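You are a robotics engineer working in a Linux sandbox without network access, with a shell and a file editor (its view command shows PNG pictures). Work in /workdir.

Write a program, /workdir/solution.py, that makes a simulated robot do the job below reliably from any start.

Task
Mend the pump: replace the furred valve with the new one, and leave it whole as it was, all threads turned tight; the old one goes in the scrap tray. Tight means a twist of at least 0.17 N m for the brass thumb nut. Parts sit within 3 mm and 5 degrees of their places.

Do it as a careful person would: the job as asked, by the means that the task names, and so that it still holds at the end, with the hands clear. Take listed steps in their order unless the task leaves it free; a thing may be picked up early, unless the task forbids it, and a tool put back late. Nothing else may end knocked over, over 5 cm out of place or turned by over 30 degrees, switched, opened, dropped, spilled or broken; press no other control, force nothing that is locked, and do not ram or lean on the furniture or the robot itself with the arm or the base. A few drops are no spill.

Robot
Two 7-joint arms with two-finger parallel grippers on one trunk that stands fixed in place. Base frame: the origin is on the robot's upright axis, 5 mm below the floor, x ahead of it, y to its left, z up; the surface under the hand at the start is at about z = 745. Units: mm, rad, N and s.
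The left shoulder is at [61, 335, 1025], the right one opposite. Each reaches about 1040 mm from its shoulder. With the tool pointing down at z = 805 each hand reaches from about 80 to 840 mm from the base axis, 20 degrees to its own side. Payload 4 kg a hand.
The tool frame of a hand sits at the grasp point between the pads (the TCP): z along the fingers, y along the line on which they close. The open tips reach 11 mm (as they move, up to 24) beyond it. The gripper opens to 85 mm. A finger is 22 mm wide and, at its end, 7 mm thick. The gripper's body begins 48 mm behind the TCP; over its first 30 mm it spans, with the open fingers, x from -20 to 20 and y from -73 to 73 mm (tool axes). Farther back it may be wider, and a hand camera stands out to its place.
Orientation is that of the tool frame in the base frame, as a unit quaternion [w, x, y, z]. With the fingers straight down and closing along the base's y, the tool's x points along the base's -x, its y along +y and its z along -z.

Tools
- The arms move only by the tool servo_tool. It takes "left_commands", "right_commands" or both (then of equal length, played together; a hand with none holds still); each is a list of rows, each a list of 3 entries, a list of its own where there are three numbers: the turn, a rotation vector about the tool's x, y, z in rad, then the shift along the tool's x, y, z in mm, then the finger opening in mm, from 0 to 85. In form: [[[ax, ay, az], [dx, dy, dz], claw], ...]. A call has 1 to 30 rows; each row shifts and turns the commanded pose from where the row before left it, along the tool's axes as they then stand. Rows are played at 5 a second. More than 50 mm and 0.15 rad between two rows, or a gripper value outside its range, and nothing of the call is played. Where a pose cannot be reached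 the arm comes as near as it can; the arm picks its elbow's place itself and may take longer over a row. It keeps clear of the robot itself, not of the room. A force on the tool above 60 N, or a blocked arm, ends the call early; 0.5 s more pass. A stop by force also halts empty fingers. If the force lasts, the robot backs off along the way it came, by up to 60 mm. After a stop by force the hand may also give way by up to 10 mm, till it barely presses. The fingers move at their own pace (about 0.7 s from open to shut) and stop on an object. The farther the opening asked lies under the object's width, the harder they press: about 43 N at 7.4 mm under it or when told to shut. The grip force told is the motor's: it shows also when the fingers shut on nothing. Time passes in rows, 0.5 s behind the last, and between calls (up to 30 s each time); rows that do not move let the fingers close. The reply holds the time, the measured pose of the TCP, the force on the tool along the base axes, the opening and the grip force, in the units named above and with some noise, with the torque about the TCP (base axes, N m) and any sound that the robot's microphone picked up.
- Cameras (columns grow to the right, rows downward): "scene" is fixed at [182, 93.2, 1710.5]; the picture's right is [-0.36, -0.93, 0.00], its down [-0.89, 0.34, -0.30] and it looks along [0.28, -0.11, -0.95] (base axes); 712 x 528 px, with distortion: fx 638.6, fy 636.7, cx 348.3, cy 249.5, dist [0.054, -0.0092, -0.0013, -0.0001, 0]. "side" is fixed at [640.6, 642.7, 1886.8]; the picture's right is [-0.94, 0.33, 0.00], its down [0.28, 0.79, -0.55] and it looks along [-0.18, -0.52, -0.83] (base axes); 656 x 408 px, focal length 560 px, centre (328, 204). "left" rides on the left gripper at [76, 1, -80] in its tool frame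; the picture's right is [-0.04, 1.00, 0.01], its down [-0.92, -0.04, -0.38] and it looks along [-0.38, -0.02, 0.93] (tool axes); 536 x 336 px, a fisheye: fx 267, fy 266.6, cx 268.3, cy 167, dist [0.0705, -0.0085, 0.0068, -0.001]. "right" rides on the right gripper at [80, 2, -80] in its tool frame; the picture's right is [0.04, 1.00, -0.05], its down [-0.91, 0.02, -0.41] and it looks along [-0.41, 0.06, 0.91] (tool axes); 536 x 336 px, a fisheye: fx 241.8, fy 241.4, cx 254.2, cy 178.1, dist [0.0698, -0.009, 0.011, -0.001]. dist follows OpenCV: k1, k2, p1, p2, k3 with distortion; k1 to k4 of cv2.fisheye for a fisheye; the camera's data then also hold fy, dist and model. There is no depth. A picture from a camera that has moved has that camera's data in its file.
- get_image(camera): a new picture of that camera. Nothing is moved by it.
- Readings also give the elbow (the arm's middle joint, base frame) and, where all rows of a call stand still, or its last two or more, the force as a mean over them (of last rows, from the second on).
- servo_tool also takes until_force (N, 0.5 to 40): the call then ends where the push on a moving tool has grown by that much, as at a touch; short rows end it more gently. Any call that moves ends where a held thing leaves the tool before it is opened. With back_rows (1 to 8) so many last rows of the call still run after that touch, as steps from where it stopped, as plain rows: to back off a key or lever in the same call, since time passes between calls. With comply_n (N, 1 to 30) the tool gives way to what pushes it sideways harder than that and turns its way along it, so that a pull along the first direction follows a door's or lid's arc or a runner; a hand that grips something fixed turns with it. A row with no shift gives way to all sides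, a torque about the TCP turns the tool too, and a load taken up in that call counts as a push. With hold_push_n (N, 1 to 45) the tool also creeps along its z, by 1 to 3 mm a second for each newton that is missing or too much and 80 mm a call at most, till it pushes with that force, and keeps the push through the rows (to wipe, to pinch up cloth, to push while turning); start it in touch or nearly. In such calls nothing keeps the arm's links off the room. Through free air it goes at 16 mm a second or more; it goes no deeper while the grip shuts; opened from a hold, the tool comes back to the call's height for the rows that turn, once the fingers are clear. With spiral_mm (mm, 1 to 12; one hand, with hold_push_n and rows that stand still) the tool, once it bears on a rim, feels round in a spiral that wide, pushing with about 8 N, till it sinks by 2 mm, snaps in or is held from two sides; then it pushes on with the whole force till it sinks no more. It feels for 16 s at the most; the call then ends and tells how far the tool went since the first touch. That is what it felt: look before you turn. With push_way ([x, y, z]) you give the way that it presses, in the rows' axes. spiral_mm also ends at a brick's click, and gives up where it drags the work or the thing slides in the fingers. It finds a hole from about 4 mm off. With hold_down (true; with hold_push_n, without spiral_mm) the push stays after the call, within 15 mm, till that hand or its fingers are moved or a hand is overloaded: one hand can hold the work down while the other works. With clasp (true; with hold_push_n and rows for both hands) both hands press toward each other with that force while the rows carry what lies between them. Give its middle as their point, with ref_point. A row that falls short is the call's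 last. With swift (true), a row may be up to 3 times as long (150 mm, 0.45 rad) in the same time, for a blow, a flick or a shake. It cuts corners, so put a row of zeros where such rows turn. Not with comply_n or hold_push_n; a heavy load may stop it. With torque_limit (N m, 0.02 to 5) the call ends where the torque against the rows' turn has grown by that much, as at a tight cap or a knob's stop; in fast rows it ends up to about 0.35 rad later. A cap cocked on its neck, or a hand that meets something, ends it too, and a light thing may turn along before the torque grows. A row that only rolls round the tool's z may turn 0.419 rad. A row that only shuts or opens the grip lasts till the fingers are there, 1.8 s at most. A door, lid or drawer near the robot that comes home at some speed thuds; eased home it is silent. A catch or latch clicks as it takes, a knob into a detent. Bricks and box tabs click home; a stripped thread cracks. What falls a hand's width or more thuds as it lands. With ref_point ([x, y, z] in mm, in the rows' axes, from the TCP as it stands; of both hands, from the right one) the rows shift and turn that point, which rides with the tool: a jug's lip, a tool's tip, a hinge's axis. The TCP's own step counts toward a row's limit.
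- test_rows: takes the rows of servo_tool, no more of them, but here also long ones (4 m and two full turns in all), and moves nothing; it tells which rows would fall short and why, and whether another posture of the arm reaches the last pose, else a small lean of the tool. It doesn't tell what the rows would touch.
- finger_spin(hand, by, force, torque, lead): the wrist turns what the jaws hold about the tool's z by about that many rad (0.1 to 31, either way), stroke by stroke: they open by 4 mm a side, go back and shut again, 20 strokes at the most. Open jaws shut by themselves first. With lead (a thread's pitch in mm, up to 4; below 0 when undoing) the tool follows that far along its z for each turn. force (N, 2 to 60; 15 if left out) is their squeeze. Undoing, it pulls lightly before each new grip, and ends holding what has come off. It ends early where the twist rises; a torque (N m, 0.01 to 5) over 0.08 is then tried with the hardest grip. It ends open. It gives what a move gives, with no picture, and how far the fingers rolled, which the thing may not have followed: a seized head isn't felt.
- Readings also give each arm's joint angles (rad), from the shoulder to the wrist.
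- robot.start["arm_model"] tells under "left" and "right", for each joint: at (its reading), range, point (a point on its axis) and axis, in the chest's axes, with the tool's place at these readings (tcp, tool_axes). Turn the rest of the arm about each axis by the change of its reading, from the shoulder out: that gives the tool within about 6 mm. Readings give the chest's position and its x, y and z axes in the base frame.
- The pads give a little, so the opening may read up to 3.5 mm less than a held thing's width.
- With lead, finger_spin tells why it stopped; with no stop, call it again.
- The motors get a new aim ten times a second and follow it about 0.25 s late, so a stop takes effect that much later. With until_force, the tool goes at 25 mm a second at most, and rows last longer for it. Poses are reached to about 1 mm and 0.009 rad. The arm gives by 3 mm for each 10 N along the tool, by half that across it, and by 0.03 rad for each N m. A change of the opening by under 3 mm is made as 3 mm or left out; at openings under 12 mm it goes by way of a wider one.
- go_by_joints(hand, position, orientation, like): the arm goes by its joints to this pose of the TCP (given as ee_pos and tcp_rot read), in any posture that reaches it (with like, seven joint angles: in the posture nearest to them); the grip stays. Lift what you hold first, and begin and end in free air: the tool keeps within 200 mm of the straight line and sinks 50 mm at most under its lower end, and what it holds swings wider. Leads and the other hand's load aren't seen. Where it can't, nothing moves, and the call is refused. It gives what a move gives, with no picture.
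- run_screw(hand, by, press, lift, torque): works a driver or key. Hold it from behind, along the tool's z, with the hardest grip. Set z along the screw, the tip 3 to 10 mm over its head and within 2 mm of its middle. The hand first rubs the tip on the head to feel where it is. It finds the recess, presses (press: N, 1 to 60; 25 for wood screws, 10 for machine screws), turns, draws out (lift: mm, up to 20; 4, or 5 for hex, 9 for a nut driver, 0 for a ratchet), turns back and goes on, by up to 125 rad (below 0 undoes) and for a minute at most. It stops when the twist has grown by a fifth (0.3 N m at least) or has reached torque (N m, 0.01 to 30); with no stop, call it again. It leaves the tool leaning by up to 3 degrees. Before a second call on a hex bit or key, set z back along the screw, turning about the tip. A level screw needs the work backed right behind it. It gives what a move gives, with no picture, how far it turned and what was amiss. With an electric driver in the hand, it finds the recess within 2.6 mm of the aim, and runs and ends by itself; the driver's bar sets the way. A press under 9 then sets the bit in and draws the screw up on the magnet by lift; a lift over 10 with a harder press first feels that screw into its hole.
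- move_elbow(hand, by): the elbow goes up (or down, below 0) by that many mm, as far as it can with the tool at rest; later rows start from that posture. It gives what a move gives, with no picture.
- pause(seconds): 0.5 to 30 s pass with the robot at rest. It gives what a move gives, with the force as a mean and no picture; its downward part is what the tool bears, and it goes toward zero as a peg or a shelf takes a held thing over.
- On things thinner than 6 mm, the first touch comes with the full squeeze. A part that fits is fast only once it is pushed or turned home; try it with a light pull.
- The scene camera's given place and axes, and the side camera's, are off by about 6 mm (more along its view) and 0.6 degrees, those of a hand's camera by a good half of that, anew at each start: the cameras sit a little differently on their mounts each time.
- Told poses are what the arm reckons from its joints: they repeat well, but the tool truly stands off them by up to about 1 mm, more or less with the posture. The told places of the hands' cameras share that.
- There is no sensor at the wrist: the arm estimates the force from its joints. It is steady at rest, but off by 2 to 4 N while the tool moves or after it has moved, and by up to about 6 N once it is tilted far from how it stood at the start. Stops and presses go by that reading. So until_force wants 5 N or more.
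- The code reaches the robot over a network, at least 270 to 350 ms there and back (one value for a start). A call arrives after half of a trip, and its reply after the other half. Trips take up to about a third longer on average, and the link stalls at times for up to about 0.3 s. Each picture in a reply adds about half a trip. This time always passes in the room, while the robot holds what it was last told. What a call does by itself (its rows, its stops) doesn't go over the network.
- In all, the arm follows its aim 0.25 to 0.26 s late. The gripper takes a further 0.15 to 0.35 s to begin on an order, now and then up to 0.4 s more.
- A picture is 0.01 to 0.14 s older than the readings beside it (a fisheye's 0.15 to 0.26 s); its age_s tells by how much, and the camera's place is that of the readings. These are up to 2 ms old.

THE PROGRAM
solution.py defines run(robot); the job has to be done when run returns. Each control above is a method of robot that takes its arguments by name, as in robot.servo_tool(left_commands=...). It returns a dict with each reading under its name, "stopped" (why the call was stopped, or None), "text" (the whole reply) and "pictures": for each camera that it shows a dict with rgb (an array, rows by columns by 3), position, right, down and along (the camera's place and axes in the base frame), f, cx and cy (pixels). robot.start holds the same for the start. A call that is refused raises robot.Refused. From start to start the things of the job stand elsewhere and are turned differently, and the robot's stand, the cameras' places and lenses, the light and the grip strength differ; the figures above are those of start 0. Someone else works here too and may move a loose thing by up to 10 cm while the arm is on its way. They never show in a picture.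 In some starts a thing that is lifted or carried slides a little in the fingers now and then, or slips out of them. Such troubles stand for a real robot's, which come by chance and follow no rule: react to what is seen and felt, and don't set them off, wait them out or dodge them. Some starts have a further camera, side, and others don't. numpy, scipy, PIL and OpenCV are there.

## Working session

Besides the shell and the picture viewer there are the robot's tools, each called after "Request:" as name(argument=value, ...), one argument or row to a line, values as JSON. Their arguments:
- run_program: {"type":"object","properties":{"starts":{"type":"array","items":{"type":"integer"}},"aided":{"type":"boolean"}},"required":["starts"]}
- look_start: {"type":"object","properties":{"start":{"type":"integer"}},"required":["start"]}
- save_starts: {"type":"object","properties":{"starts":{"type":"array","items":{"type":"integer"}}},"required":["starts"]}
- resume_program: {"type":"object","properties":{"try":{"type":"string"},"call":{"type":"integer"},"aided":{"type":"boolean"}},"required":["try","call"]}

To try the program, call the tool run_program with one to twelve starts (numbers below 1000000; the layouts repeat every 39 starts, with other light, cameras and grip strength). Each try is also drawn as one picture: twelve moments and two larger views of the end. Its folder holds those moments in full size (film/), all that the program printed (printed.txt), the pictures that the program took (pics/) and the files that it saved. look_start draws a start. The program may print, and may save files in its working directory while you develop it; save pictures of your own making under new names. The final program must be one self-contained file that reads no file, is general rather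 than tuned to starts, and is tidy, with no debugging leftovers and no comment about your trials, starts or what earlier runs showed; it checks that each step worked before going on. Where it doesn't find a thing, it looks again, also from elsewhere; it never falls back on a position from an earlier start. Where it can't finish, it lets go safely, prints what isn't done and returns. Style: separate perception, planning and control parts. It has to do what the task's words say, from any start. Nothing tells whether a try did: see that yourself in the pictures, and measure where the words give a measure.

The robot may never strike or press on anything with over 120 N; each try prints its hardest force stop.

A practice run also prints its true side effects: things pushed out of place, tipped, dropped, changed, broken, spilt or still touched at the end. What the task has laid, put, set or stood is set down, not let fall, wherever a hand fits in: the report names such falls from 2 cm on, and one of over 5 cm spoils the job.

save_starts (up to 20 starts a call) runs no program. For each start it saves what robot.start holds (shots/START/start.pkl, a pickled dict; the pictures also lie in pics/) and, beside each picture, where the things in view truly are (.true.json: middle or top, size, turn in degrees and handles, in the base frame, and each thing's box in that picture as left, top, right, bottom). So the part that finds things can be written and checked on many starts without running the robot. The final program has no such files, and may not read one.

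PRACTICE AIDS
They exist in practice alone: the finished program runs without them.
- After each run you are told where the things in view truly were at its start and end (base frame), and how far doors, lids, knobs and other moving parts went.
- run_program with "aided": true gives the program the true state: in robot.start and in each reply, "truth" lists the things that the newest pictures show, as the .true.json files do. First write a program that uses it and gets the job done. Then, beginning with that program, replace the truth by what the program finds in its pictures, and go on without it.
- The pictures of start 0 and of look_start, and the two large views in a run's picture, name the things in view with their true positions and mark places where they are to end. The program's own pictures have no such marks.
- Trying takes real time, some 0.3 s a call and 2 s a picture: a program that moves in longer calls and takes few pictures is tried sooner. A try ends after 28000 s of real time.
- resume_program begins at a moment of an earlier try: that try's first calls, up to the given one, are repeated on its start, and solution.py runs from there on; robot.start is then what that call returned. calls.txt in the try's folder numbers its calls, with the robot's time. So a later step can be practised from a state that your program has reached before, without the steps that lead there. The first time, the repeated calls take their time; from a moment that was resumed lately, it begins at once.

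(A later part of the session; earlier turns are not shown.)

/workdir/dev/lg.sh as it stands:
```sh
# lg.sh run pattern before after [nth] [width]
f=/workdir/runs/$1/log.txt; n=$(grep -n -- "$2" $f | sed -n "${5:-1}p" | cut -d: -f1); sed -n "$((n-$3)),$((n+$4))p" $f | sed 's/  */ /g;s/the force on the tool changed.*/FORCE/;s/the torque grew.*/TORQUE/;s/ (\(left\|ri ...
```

Request:
run_program(
  starts=[1101,1205,1309,1413,1517,1621,1725,1829,1933,2037,2141,2245],
)

```text
start 1101: the program ran to its end; ended at 1040 s after 345 calls; force stops 0; side effects: none; picture: runs/025_start1101/film.png
truly, at the start (base frame, mm): valve middle [431.0, 86.0, 759.0], turned 110.0 degrees; pump head middle [520.0, -27.0, 863.0], turned -79.0 degrees; brass thumb nut middle [559.0, -20.0, 862.0], turned 90.0 degrees; brass thumb nut middle [474.0, 3.0, 862.0], turned -79.0 degrees; brass thumb nut middle [488.0, -73.0, 862.0], turned -79.0 degrees; pump scrap top [665.0, -41.0, 751.0], turned 135.0 degrees; spacer tube middle [526.0, -342.0, 795.0], turned -82.0 degrees; spacer tube middle [533.0, -392.0, 795.0], turned -82.0 degrees; spacer tube middle [540.0, -442.0, 795.0], turned -82.0 degrees; spacer holder middle [533.0, -392.0, 760.0], turned -82.0 degrees; sealing washer middle [456.0, -416.0, 751.0], turned -68.0 degrees; sealing washer middle [417.0, -444.0, 751.0], turned -35.0 degrees
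truly, at the end (base frame, mm): valve middle [512.0, -29.0, 846.0], turned 100.0 degrees; pump head middle [520.0, -28.0, 863.0], turned -80.0 degrees; brass thumb nut middle [559.0, -20.0, 862.0], turned -72.0 degrees; brass thumb nut middle [474.0, 3.0, 862.0], turned 153.0 degrees; brass thumb nut middle [488.0, -73.0, 862.0], turned 56.0 degrees; furred valve middle [667.0, -41.0, 763.0], turned -79.0 degrees; pump scrap top [665.0, -41.0, 751.0], turned 135.0 degrees; thumb nut middle [498.0, -585.0, 754.0], turned -42.0 degrees; spacer tube middle [540.0, -442.0, 795.0], turned -82.0 degrees; sealing washer middle [505.0, -501.0, 751.0], turned -104.0 degrees; sealing washer middle [417.0, -444.0, 751.0], turned -35.0 degrees; spacer tube middle [533.0, -392.0, 795.0], turned -82.0 degrees; sealing washer middle [456.0, -416.0, 751.0], turned -68.0 degrees; spacer tube middle [526.0, -342.0, 795.0], turned -82.0 degrees; spacer holder middle [533.0, -392.0, 760.0], turned -82.0 degrees; vent base middle [678.0, -540.0, 795.0], turned -35.0 degrees
The pump is mended.
real 945 s, clock 1040, calls 345

start 1205: the program ran to its end; ended at 1050 s after 356 calls; force stops 0; side effects: none; picture: runs/025_start1205/film.png
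truly, at the start (base frame, mm): valve middle [486.0, 137.0, 746.0], turned -95.0 degrees; pump head middle [398.0, 9.0, 844.0], turned -90.0 degrees; brass thumb nut middle [435.0, 8.0, 844.0], turned 172.0 degrees; brass thumb nut middle [360.0, 45.0, 843.0], turned -90.0 degrees; brass thumb nut middle [360.0, -27.0, 844.0], turned 137.0 degrees; pump scrap top [396.0, -144.0, 739.0], turned -80.0 degrees; spacer tube middle [336.0, -308.0, 780.0], turned -103.0 degrees; scrap tray middle [396.0, -144.0, 747.0], turned -80.0 degrees; spacer tube middle [326.0, -353.0, 780.0], turned -103.0 degrees; vent dome middle [517.0, -331.0, 756.0], turned -21.0 degrees; spacer tube middle [316.0, -398.0, 780.0], turned -103.0 degrees; spacer holder middle [326.0, -353.0, 747.0], turned -103.0 degrees; sealing washer middle [242.0, -338.0, 739.0], turned -42.0 degrees; sealing washer middle [229.0, -405.0, 739.0], turned -64.0 degrees; leaflet middle [698.0, 15.0, 863.0], turned -84.0 degrees
truly, at the end (base frame, mm): valve middle [389.0, 9.0, 828.0], turned -90.0 degrees; pump head middle [398.0, 9.0, 844.0], turned -90.0 degrees; brass thumb nut middle [435.0, 8.0, 843.0], turned 122.0 degrees; brass thumb nut middle [360.0, 45.0, 843.0], turned 98.0 degrees; brass thumb nut middle [360.0, -27.0, 843.0], turned 84.0 degrees; furred valve middle [395.0, -144.0, 750.0], turned -91.0 degrees; pump scrap top [396.0, -144.0, 739.0], turned -80.0 degrees; vent base middle [472.0, -561.0, 784.0], turned -64.0 degrees; fly screen middle [473.0, -734.0, 772.0], turned -44.0 degrees; spacer tube middle [316.0, -398.0, 780.0], turned -103.0 degrees; sealing washer middle [296.0, -470.0, 739.0], turned -137.0 degrees; spacer tube middle [326.0, -353.0, 780.0], turned -103.0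 degrees; thumb nut middle [220.0, -529.0, 742.0], turned -121.0 degrees; leaflet middle [736.0, -562.0, 863.0], turned -92.0 degrees; fan wheel middle [357.0, -812.0, 746.0], turned -90.0 degrees; spacer tube middle [336.0, -308.0, 780.0], turned -103.0 degrees
The pump is mended.
real 907 s, clock 1050, calls 356

start 1309: the program ran to its end; ended at 1157 s after 374 calls; force stops 0; side effects: none; picture: runs/025_start1309/film.png
truly, at the start (base frame, mm): valve middle [437.0, 292.0, 761.0], turned -170.0 degrees; pump head middle [472.0, 106.0, 867.0], turned -87.0 degrees; brass thumb nut middle [512.0, 108.0, 866.0], turned -130.0 degrees; brass thumb nut middle [430.0, 143.0, 865.0], turned -87.0 degrees; brass thumb nut middle [434.0, 65.0, 866.0], turned -17.0 degrees; pump scrap top [453.0, -53.0, 752.0], turned -84.0 degrees; spacer tube middle [417.0, -215.0, 801.0], turned -86.0 degrees; scrap tray middle [453.0, -53.0, 760.0], turned -84.0 degrees; spacer tube middle [421.0, -269.0, 801.0], turned -86.0 degrees; spacer tube middle [424.0, -323.0, 801.0], turned -86.0 degrees; spacer holder middle [421.0, -269.0, 763.0], turned -86.0 degrees; sealing washer middle [350.0, -241.0, 753.0], turned -85.0 degrees; vent dome middle [619.0, -246.0, 767.0], turned -104.0 degrees
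truly, at the end (base frame, mm): valve middle [463.0, 105.0, 850.0], turned -147.0 degrees; pump head middle [472.0, 106.0, 867.0], turned -87.0 degrees; brass thumb nut middle [512.0, 108.0, 865.0], turned 14.0 degrees; brass thumb nut middle [430.0, 143.0, 865.0], turned 6.0 degrees; brass thumb nut middle [434.0, 65.0, 865.0], turned -121.0 degrees; furred valve middle [453.0, -53.0, 764.0], turned -87.0 degrees; pump scrap top [453.0, -53.0, 752.0], turned -84.0 degrees; fly screen middle [582.0, -634.0, 782.0], turned -117.0 degrees; fan wheel middle [481.0, -716.0, 758.0], turned -87.0 degrees; thumb nut middle [337.0, -435.0, 756.0], turned -78.0 degrees; vent base middle [591.0, -460.0, 797.0], turned -116.0 degrees; sealing washer middle [366.0, -395.0, 753.0], turned -109.0 degrees; spacer tube middle [424.0, -323.0, 801.0], turned -86.0 degrees; sealing washer middle [322.0, -357.0, 753.0], turned -48.0 degrees; spacer tube middle [421.0, -269.0, 801.0], turned -86.0 degrees; white plug middle [707.0, 534.0, 755.0], turned -87.0 degrees
Setback: the new valve is no longer where it was.
The pump is mended.
real 1052 s, clock 1157, calls 374

start 1413: the program ran to its end; ended at 1117 s after 394 calls; force stops 0; side effects: none; picture: runs/025_start1413/film.png
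truly, at the start (base frame, mm): valve middle [431.0, 86.0, 759.0], turned 110.0 degrees; pump head middle [520.0, -28.0, 863.0], turned -79.0 degrees; brass thumb nut middle [559.0, -20.0, 862.0], turned 90.0 degrees; brass thumb nut middle [474.0, 3.0, 862.0], turned -79.0 degrees; brass thumb nut middle [488.0, -73.0, 862.0], turned -79.0 degrees; pump scrap top [665.0, -42.0, 751.0], turned 135.0 degrees; spacer tube middle [526.0, -343.0, 795.0], turned -82.0 degrees; spacer tube middle [533.0, -393.0, 795.0], turned -82.0 degrees; spacer tube middle [539.0, -442.0, 795.0], turned -82.0 degrees; sealing washer middle [456.0, -416.0, 751.0], turned -68.0 degrees; spacer holder middle [533.0, -393.0, 760.0], turned -82.0 degrees
truly, at the end (base frame, mm): valve middle [510.0, -30.0, 846.0], turned 101.0 degrees; pump head middle [520.0, -28.0, 863.0], turned -79.0 degrees; brass thumb nut middle [559.0, -20.0, 862.0], turned -67.0 degrees; brass thumb nut middle [474.0, 3.0, 862.0], turned 46.0 degrees; brass thumb nut middle [488.0, -73.0, 862.0], turned 38.0 degrees; furred valve middle [664.0, -41.0, 763.0], turned -84.0 degrees; pump scrap top [665.0, -42.0, 751.0], turned 135.0 degrees; thumb nut middle [497.0, -585.0, 754.0], turned -42.0 degrees; spacer tube middle [539.0, -442.0, 795.0], turned -82.0 degrees; sealing washer middle [505.0, -501.0, 751.0], turned -104.0 degrees; sealing washer middle [417.0, -444.0, 751.0], turned -35.0 degrees; spacer tube middle [533.0, -393.0, 795.0], turned -82.0 degrees; sealing washer middle [456.0, -416.0, 751.0], turned -68.0 degrees; spacer tube middle [526.0, -343.0, 795.0], turned -82.0 degrees; spacer holder middle [533.0, -393.0, 760.0], turned -82.0 degrees; vent base middle [678.0, -540.0, 795.0], turned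 -35.0 degrees
Setback: the pump head slipped out of the fingers.
The pump is mended.
real 896 s, clock 1117, calls 394

start 1517: the program ran to its end; ended at 1045 s after 354 calls; force stops 0; side effects: none; picture: runs/025_start1517/film.png
truly, at the start (base frame, mm): valve middle [486.0, 137.0, 746.0], turned -95.0 degrees; pump head middle [398.0, 9.0, 844.0], turned -90.0 degrees; brass thumb nut middle [435.0, 8.0, 844.0], turned 172.0 degrees; brass thumb nut middle [360.0, 45.0, 843.0], turned -90.0 degrees; brass thumb nut middle [360.0, -27.0, 844.0], turned 137.0 degrees; pump scrap top [396.0, -144.0, 739.0], turned -80.0 degrees; scrap tray middle [396.0, -144.0, 747.0], turned -80.0 degrees; spacer tube middle [336.0, -308.0, 780.0], turned -103.0 degrees; vent dome middle [517.0, -331.0, 756.0], turned -21.0 degrees; spacer tube middle [326.0, -353.0, 780.0], turned -103.0 degrees; leaflet middle [698.0, 15.0, 863.0], turned -84.0 degrees; spacer holder middle [326.0, -353.0, 747.0], turned -103.0 degrees; spacer tube middle [316.0, -398.0, 780.0], turned -103.0 degrees; sealing washer middle [242.0, -338.0, 739.0], turned -42.0 degrees
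truly, at the end (base frame, mm): valve middle [389.0, 9.0, 828.0], turned -90.0 degrees; pump head middle [398.0, 9.0, 844.0], turned -90.0 degrees; brass thumb nut middle [435.0, 8.0, 843.0], turned 131.0 degrees; brass thumb nut middle [360.0, 45.0, 843.0], turned 88.0 degrees; brass thumb nut middle [360.0, -27.0, 843.0], turned 82.0 degrees; furred valve middle [398.0, -144.0, 750.0], turned -90.0 degrees; pump scrap top [396.0, -144.0, 739.0], turned -80.0 degrees; vent base middle [472.0, -561.0, 784.0], turned -64.0 degrees; fly screen middle [473.0, -734.0, 772.0], turned -43.0 degrees; spacer tube middle [316.0, -398.0, 780.0], turned -103.0 degrees; sealing washer middle [296.0, -470.0, 739.0], turned -137.0 degrees; spacer tube middle [326.0, -353.0, 780.0], turned -103.0 degrees; thumb nut middle [220.0, -529.0, 742.0], turned -121.0 degrees; leaflet middle [736.0, -562.0, 863.0], turned -92.0 degrees; fan wheel middle [357.0, -812.0, 746.0], turned -90.0 degrees; spacer tube middle [336.0, -308.0, 780.0], turned -103.0 degrees
The pump is mended.
real 900 s, clock 1045, calls 354

start 1621: the program ran to its end; ended at 1097 s after 357 calls; force stops 0; side effects: none; picture: runs/025_start1621/film.png
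truly, at the start (base frame, mm): valve middle [437.0, 292.0, 761.0], turned -170.0 degrees; pump head middle [472.0, 106.0, 867.0], turned -87.0 degrees; brass thumb nut middle [512.0, 108.0, 866.0], turned -130.0 degrees; brass thumb nut middle [430.0, 143.0, 865.0], turned -87.0 degrees; brass thumb nut middle [434.0, 65.0, 866.0], turned -17.0 degrees; pump scrap top [453.0, -53.0, 752.0], turned -84.0 degrees; spacer tube middle [417.0, -215.0, 801.0], turned -86.0 degrees; spacer tube middle [421.0, -269.0, 801.0], turned -86.0 degrees; scrap tray middle [453.0, -53.0, 760.0], turned -84.0 degrees; spacer tube middle [424.0, -323.0, 801.0], turned -86.0 degrees; sealing washer middle [350.0, -241.0, 753.0], turned -85.0 degrees; spacer holder middle [421.0, -269.0, 763.0], turned -86.0 degrees
truly, at the end (base frame, mm): valve middle [463.0, 106.0, 850.0], turned -147.0 degrees; pump head middle [471.0, 107.0, 867.0], turned -87.0 degrees; brass thumb nut middle [512.0, 108.0, 865.0], turned 16.0 degrees; brass thumb nut middle [430.0, 143.0, 865.0], turned 6.0 degrees; brass thumb nut middle [434.0, 65.0, 865.0], turned -123.0 degrees; furred valve middle [453.0, -53.0, 764.0], turned -87.0 degrees; pump scrap top [453.0, -53.0, 752.0], turned -84.0 degrees; fly screen middle [582.0, -634.0, 782.0], turned -117.0 degrees; fan wheel middle [481.0, -715.0, 758.0], turned -87.0 degrees; thumb nut middle [337.0, -435.0, 756.0], turned -78.0 degrees; vent base middle [591.0, -460.0, 797.0], turned -116.0 degrees; sealing washer middle [366.0, -395.0, 753.0], turned -109.0 degrees; spacer tube middle [424.0, -323.0, 801.0], turned -86.0 degrees; sealing washer middle [322.0, -357.0, 753.0], turned -48.0 degrees; spacer tube middle [421.0, -269.0, 801.0], turned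 -86.0 degrees; white plug middle [707.0, 534.0, 755.0], turned -87.0 degrees
The pump is mended.
real 986 s, clock 1097, calls 357

start 1725: the program ran to its end; ended at 1050 s after 342 calls; force stops 0; side effects: none; picture: runs/025_start1725/film.png
truly, at the start (base frame, mm): valve middle [431.0, 86.0, 759.0], turned 110.0 degrees; pump head middle [520.0, -27.0, 863.0], turned -79.0 degrees; brass thumb nut middle [559.0, -20.0, 862.0], turned 90.0 degrees; brass thumb nut middle [474.0, 3.0, 862.0], turned -79.0 degrees; brass thumb nut middle [488.0, -73.0, 862.0], turned -79.0 degrees; pump scrap top [665.0, -41.0, 751.0], turned 135.0 degrees; spacer tube middle [526.0, -342.0, 795.0], turned -82.0 degrees; spacer tube middle [533.0, -392.0, 795.0], turned -82.0 degrees; spacer tube middle [540.0, -442.0, 795.0], turned -82.0 degrees; sealing washer middle [456.0, -416.0, 751.0], turned -68.0 degrees
truly, at the end (base frame, mm): valve middle [511.0, -29.0, 846.0], turned 100.0 degrees; pump head middle [520.0, -27.0, 863.0], turned -79.0 degrees; brass thumb nut middle [559.0, -20.0, 862.0], turned -71.0 degrees; brass thumb nut middle [474.0, 3.0, 862.0], turned -174.0 degrees; brass thumb nut middle [488.0, -73.0, 862.0], turned 57.0 degrees; furred valve middle [667.0, -41.0, 763.0], turned -79.0 degrees; pump scrap top [665.0, -41.0, 751.0], turned 135.0 degrees; thumb nut middle [498.0, -585.0, 754.0], turned -42.0 degrees; spacer tube middle [540.0, -442.0, 795.0], turned -82.0 degrees; sealing washer middle [505.0, -501.0, 751.0], turned -104.0 degrees; sealing washer middle [417.0, -444.0, 751.0], turned -35.0 degrees; spacer tube middle [533.0, -392.0, 795.0], turned -82.0 degrees; sealing washer middle [456.0,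 -416.0, 751.0], turned -68.0 degrees; spacer tube middle [526.0, -342.0, 795.0], turned -82.0 degrees; spacer holder middle [533.0, -392.0, 760.0], turned -82.0 degrees; vent base middle [678.0, -540.0, 795.0], turned -35.0 degrees
The pump is mended.
real 941 s, clock 1050, calls 342

start 1829: the program ran to its end; ended at 1280 s after 411 calls; force stops 0; side effects: none; picture: runs/025_start1829/film.png
truly, at the start (base frame, mm): valve middle [486.0, 137.0, 746.0], turned -95.0 degrees; pump head middle [398.0, 9.0, 844.0], turned -90.0 degrees; brass thumb nut middle [435.0, 8.0, 844.0], turned 172.0 degrees; brass thumb nut middle [360.0, 45.0, 843.0], turned -90.0 degrees; brass thumb nut middle [360.0, -27.0, 844.0], turned 137.0 degrees; pump scrap top [396.0, -144.0, 739.0], turned -80.0 degrees; vent dome middle [517.0, -331.0, 756.0], turned -21.0 degrees; spacer tube middle [336.0, -308.0, 780.0], turned -103.0 degrees; scrap tray middle [396.0, -144.0, 747.0], turned -80.0 degrees; spacer tube middle [326.0, -353.0, 780.0], turned -103.0 degrees; spacer tube middle [316.0, -398.0, 780.0], turned -103.0 degrees; spacer holder middle [326.0, -353.0, 747.0], turned -103.0 degrees; red plug middle [657.0, 352.0, 741.0], turned -90.0 degrees; leaflet middle [698.0, 15.0, 863.0], turned -84.0 degrees; white plug middle [658.0, 422.0, 741.0], turned -90.0 degrees; sealing washer middle [242.0, -338.0, 739.0], turned -42.0 degrees
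truly, at the end (base frame, mm): valve middle [389.0, 9.0, 828.0], turned -90.0 degrees; pump head middle [398.0, 9.0, 844.0], turned -90.0 degrees; brass thumb nut middle [435.0, 8.0, 843.0], turned 126.0 degrees; brass thumb nut middle [360.0, 45.0, 843.0], turned 83.0 degrees; brass thumb nut middle [360.0, -27.0, 843.0], turned 79.0 degrees; furred valve middle [395.0, -143.0, 750.0], turned -91.0 degrees; pump scrap top [396.0, -144.0, 739.0], turned -80.0 degrees; vent base middle [472.0, -561.0, 784.0], turned -64.0 degrees; fly screen middle [473.0, -734.0, 772.0], turned -43.0 degrees; spacer tube middle [316.0, -398.0, 780.0], turned -103.0 degrees; sealing washer middle [296.0, -470.0, 739.0], turned -137.0 degrees; spacer tube middle [326.0, -353.0, 780.0], turned -103.0 degrees; thumb nut middle [220.0, -529.0, 742.0], turned -121.0 degrees; leaflet middle [736.0, -562.0, 863.0], turned -92.0 degrees; fan wheel middle [357.0, -812.0, 746.0], turned -90.0 degrees; spacer tube middle [336.0, -308.0, 780.0], turned -103.0 degrees
The pump is mended.
real 1248 s, clock 1280, calls 411

start 1933: the program ran to its end; ended at 1069 s after 355 calls; force stops 0; side effects: none; picture: runs/025_start1933/film.png
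truly, at the start (base frame, mm): valve middle [437.0, 292.0, 761.0], turned -170.0 degrees; pump head middle [472.0, 106.0, 867.0], turned -87.0 degrees; brass thumb nut middle [512.0, 108.0, 866.0], turned -130.0 degrees; brass thumb nut middle [430.0, 143.0, 865.0], turned -87.0 degrees; brass thumb nut middle [434.0, 65.0, 866.0], turned -17.0 degrees; pump scrap top [453.0, -53.0, 752.0], turned -84.0 degrees; spacer tube middle [417.0, -215.0, 801.0], turned -86.0 degrees; spacer tube middle [421.0, -269.0, 801.0], turned -86.0 degrees; scrap tray middle [453.0, -53.0, 760.0], turned -84.0 degrees; spacer tube middle [424.0, -323.0, 801.0], turned -86.0 degrees; sealing washer middle [350.0, -241.0, 753.0], turned -85.0 degrees; spacer holder middle [421.0, -269.0, 763.0], turned -86.0 degrees
truly, at the end (base frame, mm): valve middle [463.0, 106.0, 850.0], turned -147.0 degrees; pump head middle [473.0, 106.0, 867.0], turned -87.0 degrees; brass thumb nut middle [512.0, 108.0, 865.0], turned 18.0 degrees; brass thumb nut middle [430.0, 143.0, 865.0], turned -23.0 degrees; brass thumb nut middle [434.0, 65.0, 865.0], turned 119.0 degrees; furred valve middle [454.0, -53.0, 764.0], turned -87.0 degrees; pump scrap top [453.0, -53.0, 752.0], turned -84.0 degrees; fly screen middle [582.0, -634.0, 782.0], turned -117.0 degrees; fan wheel middle [481.0, -715.0, 758.0], turned -87.0 degrees; thumb nut middle [337.0, -435.0, 756.0], turned -78.0 degrees; vent base middle [591.0, -460.0, 797.0], turned -116.0 degrees; sealing washer middle [366.0, -395.0, 753.0], turned -109.0 degrees; spacer tube middle [424.0, -323.0, 801.0], turned -86.0 degrees; sealing washer middle [322.0, -357.0, 753.0], turned -48.0 degrees; spacer tube middle [421.0, -269.0, 801.0], turned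 -86.0 degrees; white plug middle [707.0, 534.0, 755.0], turned -87.0 degrees
The pump is mended.
real 925 s, clock 1068, calls 355

start 2037: the program ran to its end; ended at 1117 s after 365 calls; force stops 0; side effects: none; picture: runs/025_start2037/film.png
truly, at the start (base frame, mm): valve middle [431.0, 86.0, 759.0], turned 110.0 degrees; pump head middle [520.0, -28.0, 863.0], turned -79.0 degrees; brass thumb nut middle [559.0, -20.0, 862.0], turned 90.0 degrees; brass thumb nut middle [474.0, 3.0, 862.0], turned -79.0 degrees; brass thumb nut middle [488.0, -73.0, 862.0], turned -79.0 degrees; pump scrap top [665.0, -42.0, 751.0], turned 135.0 degrees; spacer tube middle [526.0, -343.0, 795.0], turned -82.0 degrees; spacer tube middle [533.0, -393.0, 795.0], turned -82.0 degrees
truly, at the end (base frame, mm): valve middle [511.0, -29.0, 846.0], turned 101.0 degrees; pump head middle [521.0, -28.0, 863.0], turned -79.0 degrees; brass thumb nut middle [559.0, -20.0, 862.0], turned -73.0 degrees; brass thumb nut middle [474.0, 3.0, 862.0], turned -175.0 degrees; brass thumb nut middle [488.0, -73.0, 862.0], turned 55.0 degrees; furred valve middle [667.0, -41.0, 763.0], turned -79.0 degrees; pump scrap top [665.0, -42.0, 751.0], turned 135.0 degrees; thumb nut middle [497.0, -585.0, 754.0], turned -42.0 degrees; spacer tube middle [539.0, -442.0, 795.0], turned -82.0 degrees; sealing washer middle [505.0, -501.0, 751.0], turned -104.0 degrees; sealing washer middle [417.0, -444.0, 751.0], turned -35.0 degrees; spacer tube middle [533.0, -393.0, 795.0], turned -82.0 degrees; sealing washer middle [456.0, -416.0, 751.0], turned -68.0 degrees; spacer tube middle [526.0, -343.0, 795.0], turned -82.0 degrees; spacer holder middle [533.0, -393.0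, 760.0], turned -82.0 degrees; vent base middle [678.0, -540.0, 795.0], turned -35.0 degrees
The pump is mended.
real 980 s, clock 1117, calls 365

start 2141: the program ran to its end; ended at 1170 s after 398 calls; force stops 0; side effects: none; picture: runs/025_start2141/film.png
truly, at the start (base frame, mm): valve middle [486.0, 137.0, 746.0], turned -95.0 degrees; pump head middle [398.0, 9.0, 844.0], turned -90.0 degrees; brass thumb nut middle [435.0, 8.0, 844.0], turned 172.0 degrees; brass thumb nut middle [360.0, 45.0, 843.0], turned -90.0 degrees; brass thumb nut middle [360.0, -27.0, 844.0], turned 137.0 degrees; pump scrap top [396.0, -144.0, 739.0], turned -80.0 degrees; spacer tube middle [336.0, -308.0, 780.0], turned -103.0 degrees; scrap tray middle [396.0, -144.0, 747.0], turned -80.0 degrees; spacer tube middle [326.0, -353.0, 780.0], turned -103.0 degrees; vent dome middle [517.0, -331.0, 756.0], turned -21.0 degrees; spacer tube middle [316.0, -398.0, 780.0], turned -103.0 degrees; spacer holder middle [326.0, -353.0, 747.0], turned -103.0 degrees; sealing washer middle [242.0, -338.0, 739.0], turned -42.0 degrees; leaflet middle [698.0, 15.0, 863.0], turned -84.0 degrees; sealing washer middle [229.0, -405.0, 739.0], turned -64.0 degrees
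truly, at the end (base frame, mm): valve middle [389.0, 9.0, 828.0], turned -90.0 degrees; pump head middle [398.0, 9.0, 844.0], turned -90.0 degrees; brass thumb nut middle [435.0, 8.0, 843.0], turned 123.0 degrees; brass thumb nut middle [360.0, 45.0, 843.0], turned 124.0 degrees; brass thumb nut middle [360.0, -27.0, 843.0], turned 76.0 degrees; furred valve middle [395.0, -144.0, 750.0], turned -90.0 degrees; pump scrap top [396.0, -144.0, 739.0], turned -80.0 degrees; vent base middle [472.0, -561.0, 784.0], turned -64.0 degrees; fly screen middle [473.0, -734.0, 772.0], turned -43.0 degrees; spacer tube middle [316.0, -398.0, 780.0], turned -103.0 degrees; sealing washer middle [296.0, -470.0, 739.0], turned -137.0 degrees; spacer tube middle [326.0, -353.0, 780.0], turned -103.0 degrees; thumb nut middle [220.0, -529.0, 742.0], turned -121.0 degrees; leaflet middle [736.0, -562.0, 863.0], turned -92.0 degrees; fan wheel middle [357.0, -812.0, 746.0], turned -90.0 degrees; spacer tube middle [336.0, -308.0, 780.0], turned -103.0 degrees
Setback: the pump head has shifted in the fingers.
Setback: the thumb nut is no longer where it was.
The pump is mended.
real 1082 s, clock 1170, calls 398

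start 2245: the program ran to its end; ended at 1169 s after 376 calls; force stops 0; side effects: none; picture: runs/025_start2245/film.png
truly, at the start (base frame, mm): valve middle [437.0, 292.0, 761.0], turned -170.0 degrees; pump head middle [472.0, 106.0, 867.0], turned -87.0 degrees; brass thumb nut middle [512.0, 108.0, 866.0], turned -130.0 degrees; brass thumb nut middle [430.0, 143.0, 865.0], turned -87.0 degrees; brass thumb nut middle [434.0, 65.0, 866.0], turned -17.0 degrees; pump scrap top [453.0, -53.0, 752.0], turned -84.0 degrees; spacer tube middle [417.0, -215.0, 801.0], turned -86.0 degrees; spacer tube middle [421.0, -269.0, 801.0], turned -86.0 degrees; scrap tray middle [453.0, -53.0, 760.0], turned -84.0 degrees; spacer tube middle [424.0, -323.0, 801.0], turned -86.0 degrees; spacer holder middle [421.0, -269.0, 763.0], turned -86.0 degrees; sealing washer middle [350.0, -241.0, 753.0], turned -85.0 degrees; red plug middle [710.0, 464.0, 755.0], turned -87.0 degrees; vent dome middle [619.0, -246.0, 767.0], turned -104.0 degrees; white plug middle [707.0, 534.0, 755.0], turned -87.0 degrees
truly, at the end (base frame, mm): valve middle [463.0, 106.0, 850.0], turned -147.0 degrees; pump head middle [472.0, 106.0, 867.0], turned -87.0 degrees; brass thumb nut middle [512.0, 108.0, 865.0], turned 17.0 degrees; brass thumb nut middle [430.0, 143.0, 865.0], turned 8.0 degrees; brass thumb nut middle [434.0, 65.0, 865.0], turned 119.0 degrees; furred valve middle [454.0, -53.0, 764.0], turned -87.0 degrees; pump scrap top [453.0, -53.0, 752.0], turned -84.0 degrees; fly screen middle [582.0, -634.0, 782.0], turned -117.0 degrees; fan wheel middle [481.0, -716.0, 758.0], turned -87.0 degrees; thumb nut middle [337.0, -435.0, 756.0], turned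 -78.0 degrees; vent base middle [591.0, -460.0, 797.0], turned -116.0 degrees; sealing washer middle [366.0, -395.0, 753.0], turned -109.0 degrees; spacer tube middle [424.0, -323.0, 801.0], turned -86.0 degrees; sealing washer middle [322.0, -357.0, 753.0], turned -48.0 degrees; spacer tube middle [421.0, -269.0, 801.0], turned -86.0 degrees; white plug middle [707.0, 534.0, 755.0], turned -87.0 degrees
The pump is mended.
real 1033 s, clock 1169, calls 376
```

```bash
cd /workdir && grep -n "PIC" runs/025_start1829/log.txt | awk '{print $5,$6}' | awk '{printf "%s ", $2}' | tr ' ' '\n' | uniq -c | awk '{printf "%s×%s ", $2,$1}'; echo; grep -n "> locate\|< measure \|> fetch\|> put_aside\|> attempt" runs/025_start1829/log.txt | sed 's/  */ /g' | cut -c1-130 | tail -48
```

```text
sight_pump×1 survey×14 choose_spot×4 search×2 measure×2 search×2 measure×2 pick_up×1 check_hold×1 measure×2 search×1 measure×2 pick_up×1 check_hold×1 search×1 measure×2 pick_up×1 check_hold×1 search×1 measure×2 pick_up×1 check_hold×1 search×1 measure×2 pick_up×1 check_hold×1 search×1 measure×2 search×1 
1: 0 0.0 > attempt free_hand measure_pump
43: 23 53.6 > attempt free_hand show_other_hand
71: 43 101.1 > attempt free_hand find_supplies
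73: 43 101.1 > attempt free_hand remove_nut{'index': 0}
132: 70 201.1 > attempt free_hand remove_nut{'index': 1}
202: 104 327.9 > attempt free_hand remove_nut{'index': 2}
262: 132 430.2 > attempt free_hand remove_head
291: 142 455.7 > attempt free_hand remove_old_valve
303: 146 464.4 > locate_tray
320: 152 476.2 > attempt free_hand scrap_old_valve
322: 152 476.2 > locate furred valve
335: 158 483.7 < measure Pose([ 395.6 -142. 736.1] yaw 0.1 tilt 5.3 s0.00)
336: 158 483.7 > locate_tray
341: 160 485.5 > attempt free_hand fit_new_valve
342: 160 485.5 > fetch new valve [389.5 8.8 866.2] -0.01
343: 160 485.5 > locate new valve
356: 166 496.4 < measure Pose([487. 137.2 735.5] yaw 54.9 tilt 2.2 s0.00)
386: 180 521.5 < measure Pose([389.2 8.5 817.5] yaw -0.3 tilt 1.6 s0.00)
388: 180 521.5 > attempt free_hand fit_head
389: 180 521.5 > fetch pump head [389.5 8.8 866.2] -0.01
390: 180 521.5 > locate pump head
403: 186 531.0 < measure Pose([344.9 156.8 733.9] yaw 9.8 tilt 0.9 s0.00)
435: 199 565.8 > attempt free_hand fit_nut{'index': 0}
436: 199 565.8 > fetch thumb nut [435.6 8.4 852.2]
437: 199 565.8 > locate thumb nut
450: 205 576.5 < measure Pose([507.2 -55.6 736.7] yaw 0.0 tilt 0.0 s0.00)
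542: 257 768.4 > attempt free_hand fit_nut{'index': 1}
543: 257 768.4 > fetch thumb nut [361.5 45.4 850.3]
544: 257 768.4 > locate thumb nut
557: 263 780.3 < measure Pose([271.3 71. 733.9] yaw 0.0 tilt 0.0 s0.00)
704: 346 1071.5 > attempt free_hand fit_nut{'index': 2}
705: 346 1071.5 > fetch thumb nut [360.8 -27.3 851.8]
706: 346 1071.5 > locate thumb nut
719: 352 1080.7 < measure Pose([278.6 -66.8 735.3] yaw 0.0 tilt 0.0 s0.00)
806: 401 1261.4 > attempt free_hand scrap_old_valve
808: 401 1261.4 > locate furred valve
821: 407 1269.7 < measure Pose([ 395.8 -142.2 736.7] yaw -0.5 tilt 4.7 s0.00)
822: 407 1269.7 > locate_tray
827: 409 1271.5 > attempt free_hand
829: 409 1271.5 > attempt g
```

View /workdir/runs/025_start1413/film.png

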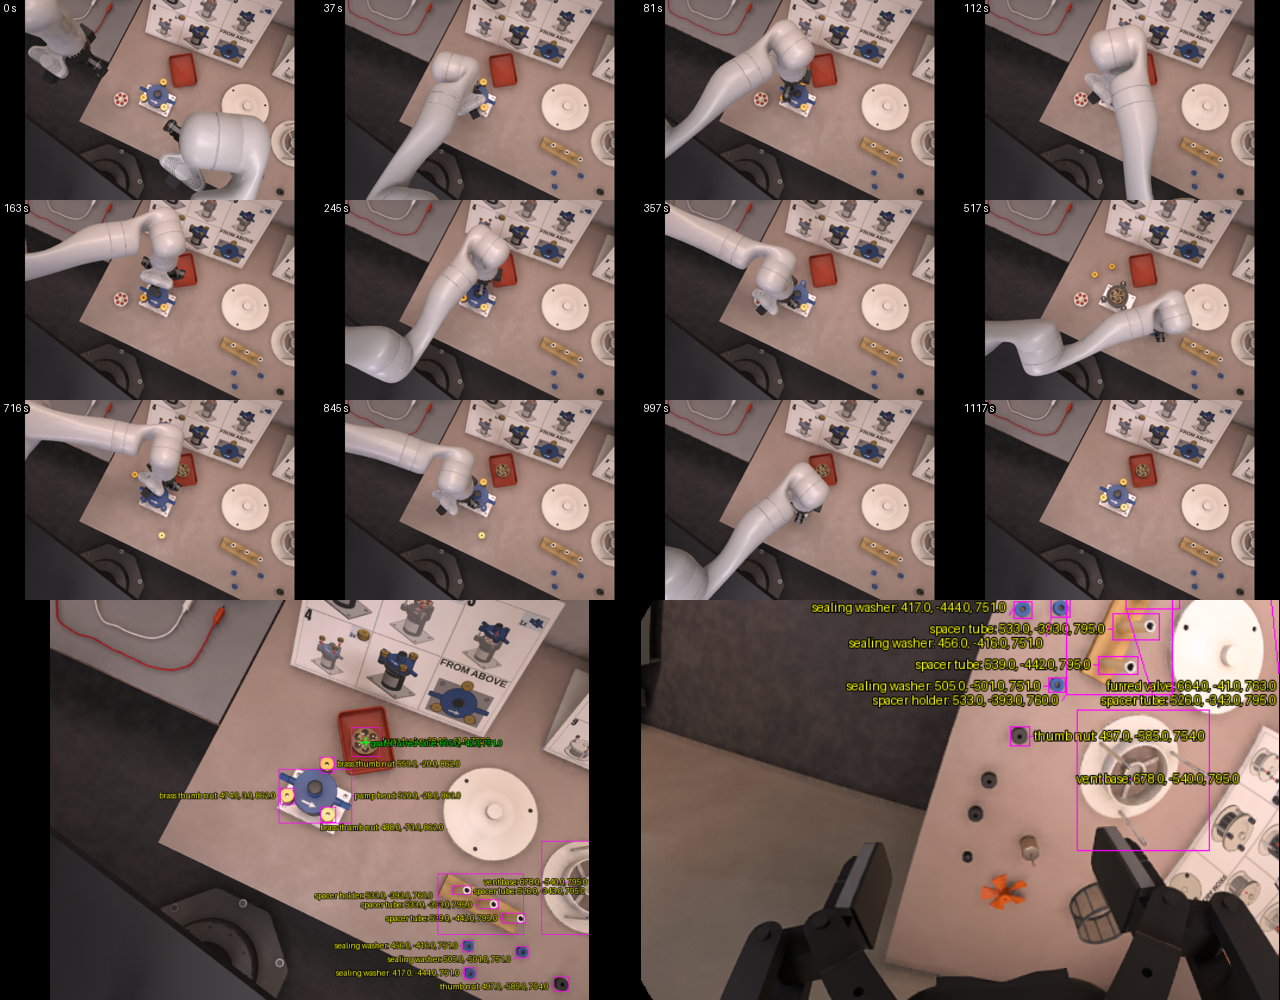

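```bash
cd /workdir && sed -n '578,703p' runs/025_start1829/log.txt | sed 's/  */ /g;s/the force on the tool changed.*/FORCE/;s/the torque grew.*/TORQUE/;s/ (\(left\|right\) hand)//;s/ q \[[^]]*\]//' | cut -c1-135 | grep -v "> firm_twist\|> comes_tight" | head -110
```

```text
 273 805.0 . l 13 [361.1 45. 847.1] y-73 l0.4 F [0.4 0.3 1. ] T -0.13 w 22.4 g 42.1 stopped in row 8: FORCE
 273 805.0 < approach True
 273 805.0 < feel 2.48
 274 810.5 . l 19 [361.4 44.9 843.9] y-13 l0.3 F [-2.1 -2.1 -1.7] T 0.0 w 22.4 g 41.9
 274 810.5 > thread_holds
 275 811.7 . l 2 [361.3 44.9 843.9] y-13 l0.3 F [ -1.2 -3.8 -10.3] T 0.01 w 22.4 g 41.3
 275 811.7 < thread_holds True
 275 811.7 > tighten 1
 276 818.8 . l 18 [360.4 45.7 842.9] y-73 l0.2 F [-3. 0.2 1.9] T -0.08 w 22.4 g 42.0
 277 824.0 . l 18 [361.1 45. 842. ] y-14 l0.2 F [-4. 0.2 1.5] T -0.14 w 22.4 g 41.5
 278 831.2 . l 18 [360.8 45.2 842.4] y-73 l0.3 F [-1. 0.1 1.7] T -0.12 w 22.4 g 41.6
 279 838.2 . l 18 [361.4 44.9 841.6] y-14 l0.3 F [-0.1 0.5 1.2] T -0.15 w 22.4 g 41.8
 280 845.5 . l 18 [360.8 44.8 841.2] y-73 l0.1 F [-2. -0.4 1.1] T -0.12 w 22.4 g 41.7
 281 851.5 . l 18 [361.7 45. 840.2] y-14 l0.3 F [-0.5 -1.8 1.1] T -0.22 w 22.4 g 42.0
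 282 858.5 . l 18 [360.6 45.4 840.9] y-73 l0.3 F [-2.5 -0.2 2.2] T -0.06 w 22.4 g 41.4
 283 863.5 . l 18 [361.2 45. 840.2] y-14 l0.1 F [-1.3 1.8 3.5] T -0.02 w 22.4 g 41.9
 284 870.4 . l 18 [360.7 45. 840. ] y-73 l0.3 F [-2. 0.4 2.4] T -0.06 w 22.4 g 41.3
 285 875.4 . l 18 [361.2 44.8 839. ] y-14 l0.4 F [-0.9 0.5 2. ] T -0.1 w 22.4 g 41.5
 286 882.6 . l 18 [360.5 45.4 839. ] y-73 l0.3 F [-0.8 -0.2 1.3] T -0.11 w 22.4 g 41.8
 287 888.6 . l 18 [361.3 45.2 838.1] y-14 l0.2 F [-0.7 0.7 1.5] T -0.05 w 22.4 g 41.2
 288 896.0 . l 18 [360.7 45.1 838.4] y-73 l0.2 F [0.1 0. 1.4] T 0.0 w 22.4 g 41.6
 289 899.2 . l 18 [361.5 44.8 838.2] y132 l0.3 F [-0.9 -0.3 1.9] T -0.29 w 22.4 g 41.2 stopped in row 11: TORQUE
 290 902.9 . l 7 [361.2 45.1 839.1] y-173 l0.4 F [-0.2 -1.8 1.4] T -0.21 w 22.7 g 42.0
 291 909.6 . l 25 [361. 44.9 838.9] y130 l0.1 F [-0.2 -0.3 1.2] T 0.4 w 22.4 g 42.0
 291 909.6 < firm_twist 0.00
 291 909.6 < comes_tight False
 292 915.0 . l 11 [360.9 44.8 838.1] y-73 l0.3 F [-2.6 0.3 1.4] T 0.02 w 22.4 g 41.4
 293 916.1 . l 18 [360.5 46.6 838. ] y-77 l0.3 F [-1.6 2.1 1.5] T -0.18 w 22.4 g 41.3 stopped in row 2: TORQUE
 294 920.1 . l 9 [361.3 45.2 839.4] y-173 l0.3 F [0.7 2.3 1.1] T -0.34 w 22.7 g 41.6
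 295 921.5 . l 25 [361.6 45.2 839.4] y-176 l0.3 F [-0.7 1.3 1.6] T -0.12 w 22.7 g 41.8 stopped in row 3: TORQUE
 296 922.9 . l 3 [362. 44.8 839.2] y-180 l0.4 F [-1.4 0.9 1.6] T 0.15 w 23.2 g 42.0
 297 924.4 . l 1 [362. 44.8 839.3] y180 l0.4 F [-1.4 0.9 1.4] T -0.08 w 32.8 g 0.1
 297 924.4 < firm_twist 0.23
 298 927.0 . l 5 [361.8 45.1 838.3] y-173 l0.2 F [-0.7 1.6 1.1] T -0.16 w 22.7 g 41.6
 299 933.3 . l 25 [361.4 44.8 838.1] y130 l0.3 F [0.6 0.4 1.8] T 0.19 w 22.4 g 42.2
 299 933.3 < firm_twist 0.00
 299 933.3 < comes_tight False
 300 938.2 . l 11 [360.6 44.7 838.3] y-73 l0.4 F [-3.2 -1. 2.3] T 0.06 w 22.4 g 41.4
 301 939.5 . l 18 [360.5 46.2 838. ] y-78 l0.3 F [-1.7 1.8 2.1] T -0.22 w 22.4 g 41.6 stopped in row 2: TORQUE
 302 943.6 . l 9 [362.1 45.1 839. ] y-173 l0.4 F [-0.3 2.3 2.7] T -0.27 w 22.7 g 41.9
 303 944.8 . l 25 [362. 45.1 839. ] y-174 l0.3 F [-0.3 1.6 0.1] T -0.18 w 22.7 g 41.6 stopped in row 2: TORQUE
 304 946.2 . l 3 [362.1 45. 839. ] y-177 l0.3 F [-0.5 -0.4 0.9] T 0.27 w 22.7 g 41.4
 305 947.7 . l 1 [362.1 45. 839. ] y-178 l0.3 F [-0.2 0.2 0.8] T -0.06 w 32.8 g 0.1
 305 947.7 < firm_twist 0.33
 306 950.5 . l 5 [361. 44.9 839.3] y-173 l0.2 F [-0.6 -1.2 1.5] T -0.15 w 22.7 g 41.9
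 307 958.0 . l 25 [361.2 44.9 839.2] y130 l0.3 F [-0.4 0.9 2.8] T 0.07 w 22.4 g 41.7
 307 958.0 < firm_twist 0.00
 307 958.0 < comes_tight False
 308 963.2 . l 11 [360.7 44.9 839.2] y-73 l0.4 F [-0.8 0.1 1.6] T -0.11 w 22.7 g 41.6
 309 964.4 . l 18 [360.3 46.7 838.4] y-81 l0.5 F [-0.4 2.1 0.5] T -0.26 w 22.4 g 42.1 stopped in row 2: TORQUE
 310 968.5 . l 9 [362. 45.4 839.3] y-173 l0.4 F [-0.8 2.3 1.7] T -0.17 w 22.7 g 42.2
 311 969.7 . l 25 [361.9 45.4 839.3] y-173 l0.4 F [-0.2 2.2 1. ] T -0.23 w 22.7 g 41.5 stopped in row 2: TORQUE
 312 971.2 . l 3 [362.2 45.4 839.2] y-177 l0.5 F [-0.7 0.9 0.8] T 0.09 w 22.7 g 42.0
 313 972.5 . l 1 [362. 45.3 839.2] y-178 l0.4 F [0.2 0.8 1.2] T -0.2 w 32.8 g 0.1
 313 972.5 < firm_twist 0.29
 314 975.2 . l 5 [361.7 45.3 838.8] y-173 l0.1 F [-0.4 1.2 1.7] T 0.0 w 22.7 g 41.8
 315 981.4 . l 25 [361. 45. 838.7] y130 l0.2 F [-0.9 0. 1.7] T 0.07 w 22.4 g 42.1
 315 981.4 < firm_twist 0.00
 315 981.4 < comes_tight False
 316 986.6 . l 11 [360.7 44.5 838.6] y-73 l0.1 F [-2.6 -1.3 1.8] T -0.21 w 22.7 g 42.0
 317 987.8 . l 18 [360.4 46.9 838.2] y-80 l0.3 F [-3.1 3.2 3.2] T -0.19 w 22.4 g 41.3 stopped in row 2: TORQUE
 318 992.2 . l 9 [361.8 45.1 838.8] y-173 l0.3 F [-0.2 3.4 3.1] T 0.13 w 22.4 g 41.4
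 319 993.4 . l 25 [361.7 45.2 838.8] y-173 l0.3 F [-1.7 0.1 2. ] T -0.12 w 22.7 g 41.8 stopped in row 2: TORQUE
 320 994.8 . l 3 [361.7 45. 838.7] y-177 l0.3 F [-0.2 0.5 1.3] T 0.27 w 22.7 g 41.5
 321 996.4 . l 1 [361.8 45. 838.7] y-178 l0.3 F [0.2 0.5 1.3] T -0.09 w 32.8 g 0.1
 321 996.4 < firm_twist 0.36
 322 998.6 . l 5 [362.1 45.2 838.9] y-173 l0.2 F [0.5 0.4 3. ] T 0.12 w 22.7 g 41.8
 323 1005.2 . l 25 [361.4 44.9 838.6] y130 l0.3 F [-0.1 1.1 1.9] T 0.31 w 22.4 g 42.1
 323 1005.2 < firm_twist 0.00
 323 1005.2 < comes_tight False
 324 1010.2 . l 11 [360.6 45.3 838.2] y-73 l0.3 F [-2.9 -0.3 3.1] T 0.01 w 22.7 g 41.8
 325 1011.4 . l 18 [360.3 47.3 837.8] y-83 l0.4 F [-3.1 2.9 3.2] T 0.03 w 22.4 g 41.9 stopped in row 2: TORQUE
 326 1015.7 . l 8 [361.7 45. 838.6] y-173 l0.1 F [-1.3 4.3 2.9] T -0.2 w 22.4 g 42.3
 327 1020.0 . l 25 [361.9 44.6 838.1] y156 l0.3 F [0.8 1.9 1.3] T -0.25 w 22.7 g 42.2 stopped in row 16: TORQUE
 328 1021.4 . l 3 [361.8 44.6 838.1] y152 l0.3 F [-0.2 0.9 2.1] T 0.34 w 22.7 g 42.1
 329 1022.8 . l 1 [361.9 44.6 838.1] y152 l0.2 F [-0.3 1.7 1.6] T -0.04 w 32.8 g 0.0
 329 1022.8 < firm_twist 0.38
 330 1025.9 . l 6 [361.2 45. 838.6] y-173 l0.1 F [ 0.3 -1.9 1.9] T -0.06 w 22.4 g 41.8
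 331 1031.8 . l 25 [360.9 45.3 838.3] y130 l0.1 F [-1.1 -1.1 1.3] T 0.08 w 22.4 g 41.6
 331 1031.8 < firm_twist 0.00
 331 1031.8 < comes_tight False
 332 1037.1 . l 11 [360.8 44.8 838.2] y-73 l0.3 F [-2.5 0.8 1.6] T -0.1 w 22.7 g 41.9
 333 1038.3 . l 18 [360.5 47.5 837.9] y-84 l0.5 F [-2.4 3.1 3.8] T -0.23 w 22.4 g 41.4 stopped in row 2: TORQUE
 334 1042.5 . l 8 [361.6 45.4 839.5] y-173 l0.2 F [-1.7 3.1 2.6] T -0.22 w 22.4 g 41.7
 335 1043.9 . l 25 [361.4 45.2 839.4] y-175 l0.1 F [-1.1 0. 0.8] T -0.1 w 22.7 g 42.0 stopped in row 3: TORQUE
 336 1045.4 . l 3 [361.9 45.3 839.4] y-179 l0.0 F [ 0. -0.3 0.8] T 0.24 w 22.7 g 41.9
 337 1046.8 . l 1 [361.6 45.2 839.3] y-180 l0.0 F [-0.3 0.5 1. ] T -0.15 w 32.8 g 0.1
 337 1046.8 < firm_twist 0.39
 338 1049.1 . l 5 [361.6 45.5 838.1] y-173 l0.1 F [0. 0.6 1.9] T -0.01 w 22.4 g 42.5
 339 1050.3 . l 25 [361.7 45.4 838.1] y-174 l0.2 F [-0.2 1.7 2.1] T -0.27 w 22.4 g 41.9 stopped in row 2: TORQUE
 340 1051.8 . l 3 [361.9 45.5 838.1] y-178 l0.1 F [-0.5 -0.5 1.2] T 0.19 w 22.7 g 42.5
 341 1053.2 . l 1 [361.9 45.5 838.1] y-178 l0.1 F [-0.1 0. 0. ] T -0.15 w 32.5 g 0.0
 341 1053.2 < firm_twist 0.34
 342 1055.5 . l 5 [361. 44.9 839.4] y-173 l0.2 F [-2.1 0.1 3.2] T -0.2 w 22.4 g 42.1
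 343 1063.7 . l 25 [361.4 44.5 839.1] y130 l0.2 F [-1.5 -1. 2.1] T -0.01 w 22.4 g 41.3
 343 1063.7 < firm_twist 0.00
 343 1063.7 < comes_tight True
 344 1065.1 . l 1 [361.3 44.6 839.1] y130 l0.1 F [-1. -0.3 1.7] T -0.19 w 32.5 g 0.0
 345 1068.2 . l 7 [361.2 45.3 863.6] y130 l0.1 F [-0.2 1.1 1.9] T 0.02 w 0.0 g 29.5
 345 1068.2 > feel 853.36 6
 345 1068.2 > approach [361.5 45.4 841.4] 1.50 5.00 18.00
 346 1071.5 . l 15 [361.9 45. 850.4] y129 l0.1 F [0.4 0.7 1.4] T -0.07 w 0.0 g 29.6 stopped in row 12: FORCE
 346 1071.5 < approach True
 346 1071.5 < feel -2.96
 346 1071.5 < attempt True
```

```bash
cd /workdir && for d in runs/025_*; do echo -n "$d: "; grep "< firm_twist\|< comes_tight\|> tighten" $d/log.txt | awk '{ if ($4=="tighten") printf "| "; else if ($4=="firm_twist") printf "%s ", $5; else printf "%s ", substr($5,1,1)}'; echo; grep -ci "crack" $d/log.txt; done | paste - -
```

```text
runs/025_start1101: | 0.27 0.34 0.00 T | 0.00 F 0.39 0.39 0.00 T | 0.00 F 0.43 0.39 0.40 T 	0
runs/025_start1205: | 0.00 F -0.11 0.39 0.33 T | 0.24 0.32 0.13 T | 0.26 0.19 0.28 T 	0
runs/025_start1309: | 0.00 F 0.00 F 0.45 0.45 0.29 T | 0.45 0.39 0.37 T | 0.00 F 0.46 0.35 0.43 T 	0
runs/025_start1413: | 0.57 0.31 0.35 T | 0.52 0.44 0.50 T | 0.47 0.55 0.35 T 	0
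runs/025_start1517: | 0.30 0.27 0.42 T | 0.15 0.22 0.38 T | 0.33 0.19 0.26 T 	0
runs/025_start1621: | 0.26 0.36 0.30 T | 0.47 0.43 0.00 T | 0.42 0.35 0.28 T 	0
runs/025_start1725: | 0.35 0.22 0.29 T | 0.36 0.39 0.38 T | 0.30 0.28 0.30 T 	0
runs/025_start1829: | 0.00 F 0.28 0.00 F 0.24 0.40 0.35 T | 0.00 F 0.23 0.00 F 0.33 0.00 F 0.29 0.00 F 0.36 0.00 F 0.38 0.00 F 0.39 0.34 0.00 T | 0.00 F 0.00 F 0.23 0.22 0.37 T 	0
runs/025_start1933: | 0.29 0.27 0.26 T | 0.34 0.22 0.41 T | 0.43 0.41 0.28 T 	0
runs/025_start2037: | 0.00 F 0.00 F 0.39 0.25 0.22 T | 0.39 0.24 0.44 T | 0.00 F 0.00 F 0.00 F 0.00 F 0.34 0.00 F 0.26 0.44 0.34 T 	0
runs/025_start2141: | 0.28 0.40 0.23 T | 0.32 0.24 0.20 T | 0.00 F 0.19 0.31 0.00 F 0.32 0.00 F 0.41 0.35 0.36 T 	0
runs/025_start2245: | 0.00 F 0.00 F 0.00 F 0.32 0.22 0.28 T | 0.40 0.00 F 0.33 0.37 0.00 T | 0.00 F 0.40 0.30 0.28 T 	0
```

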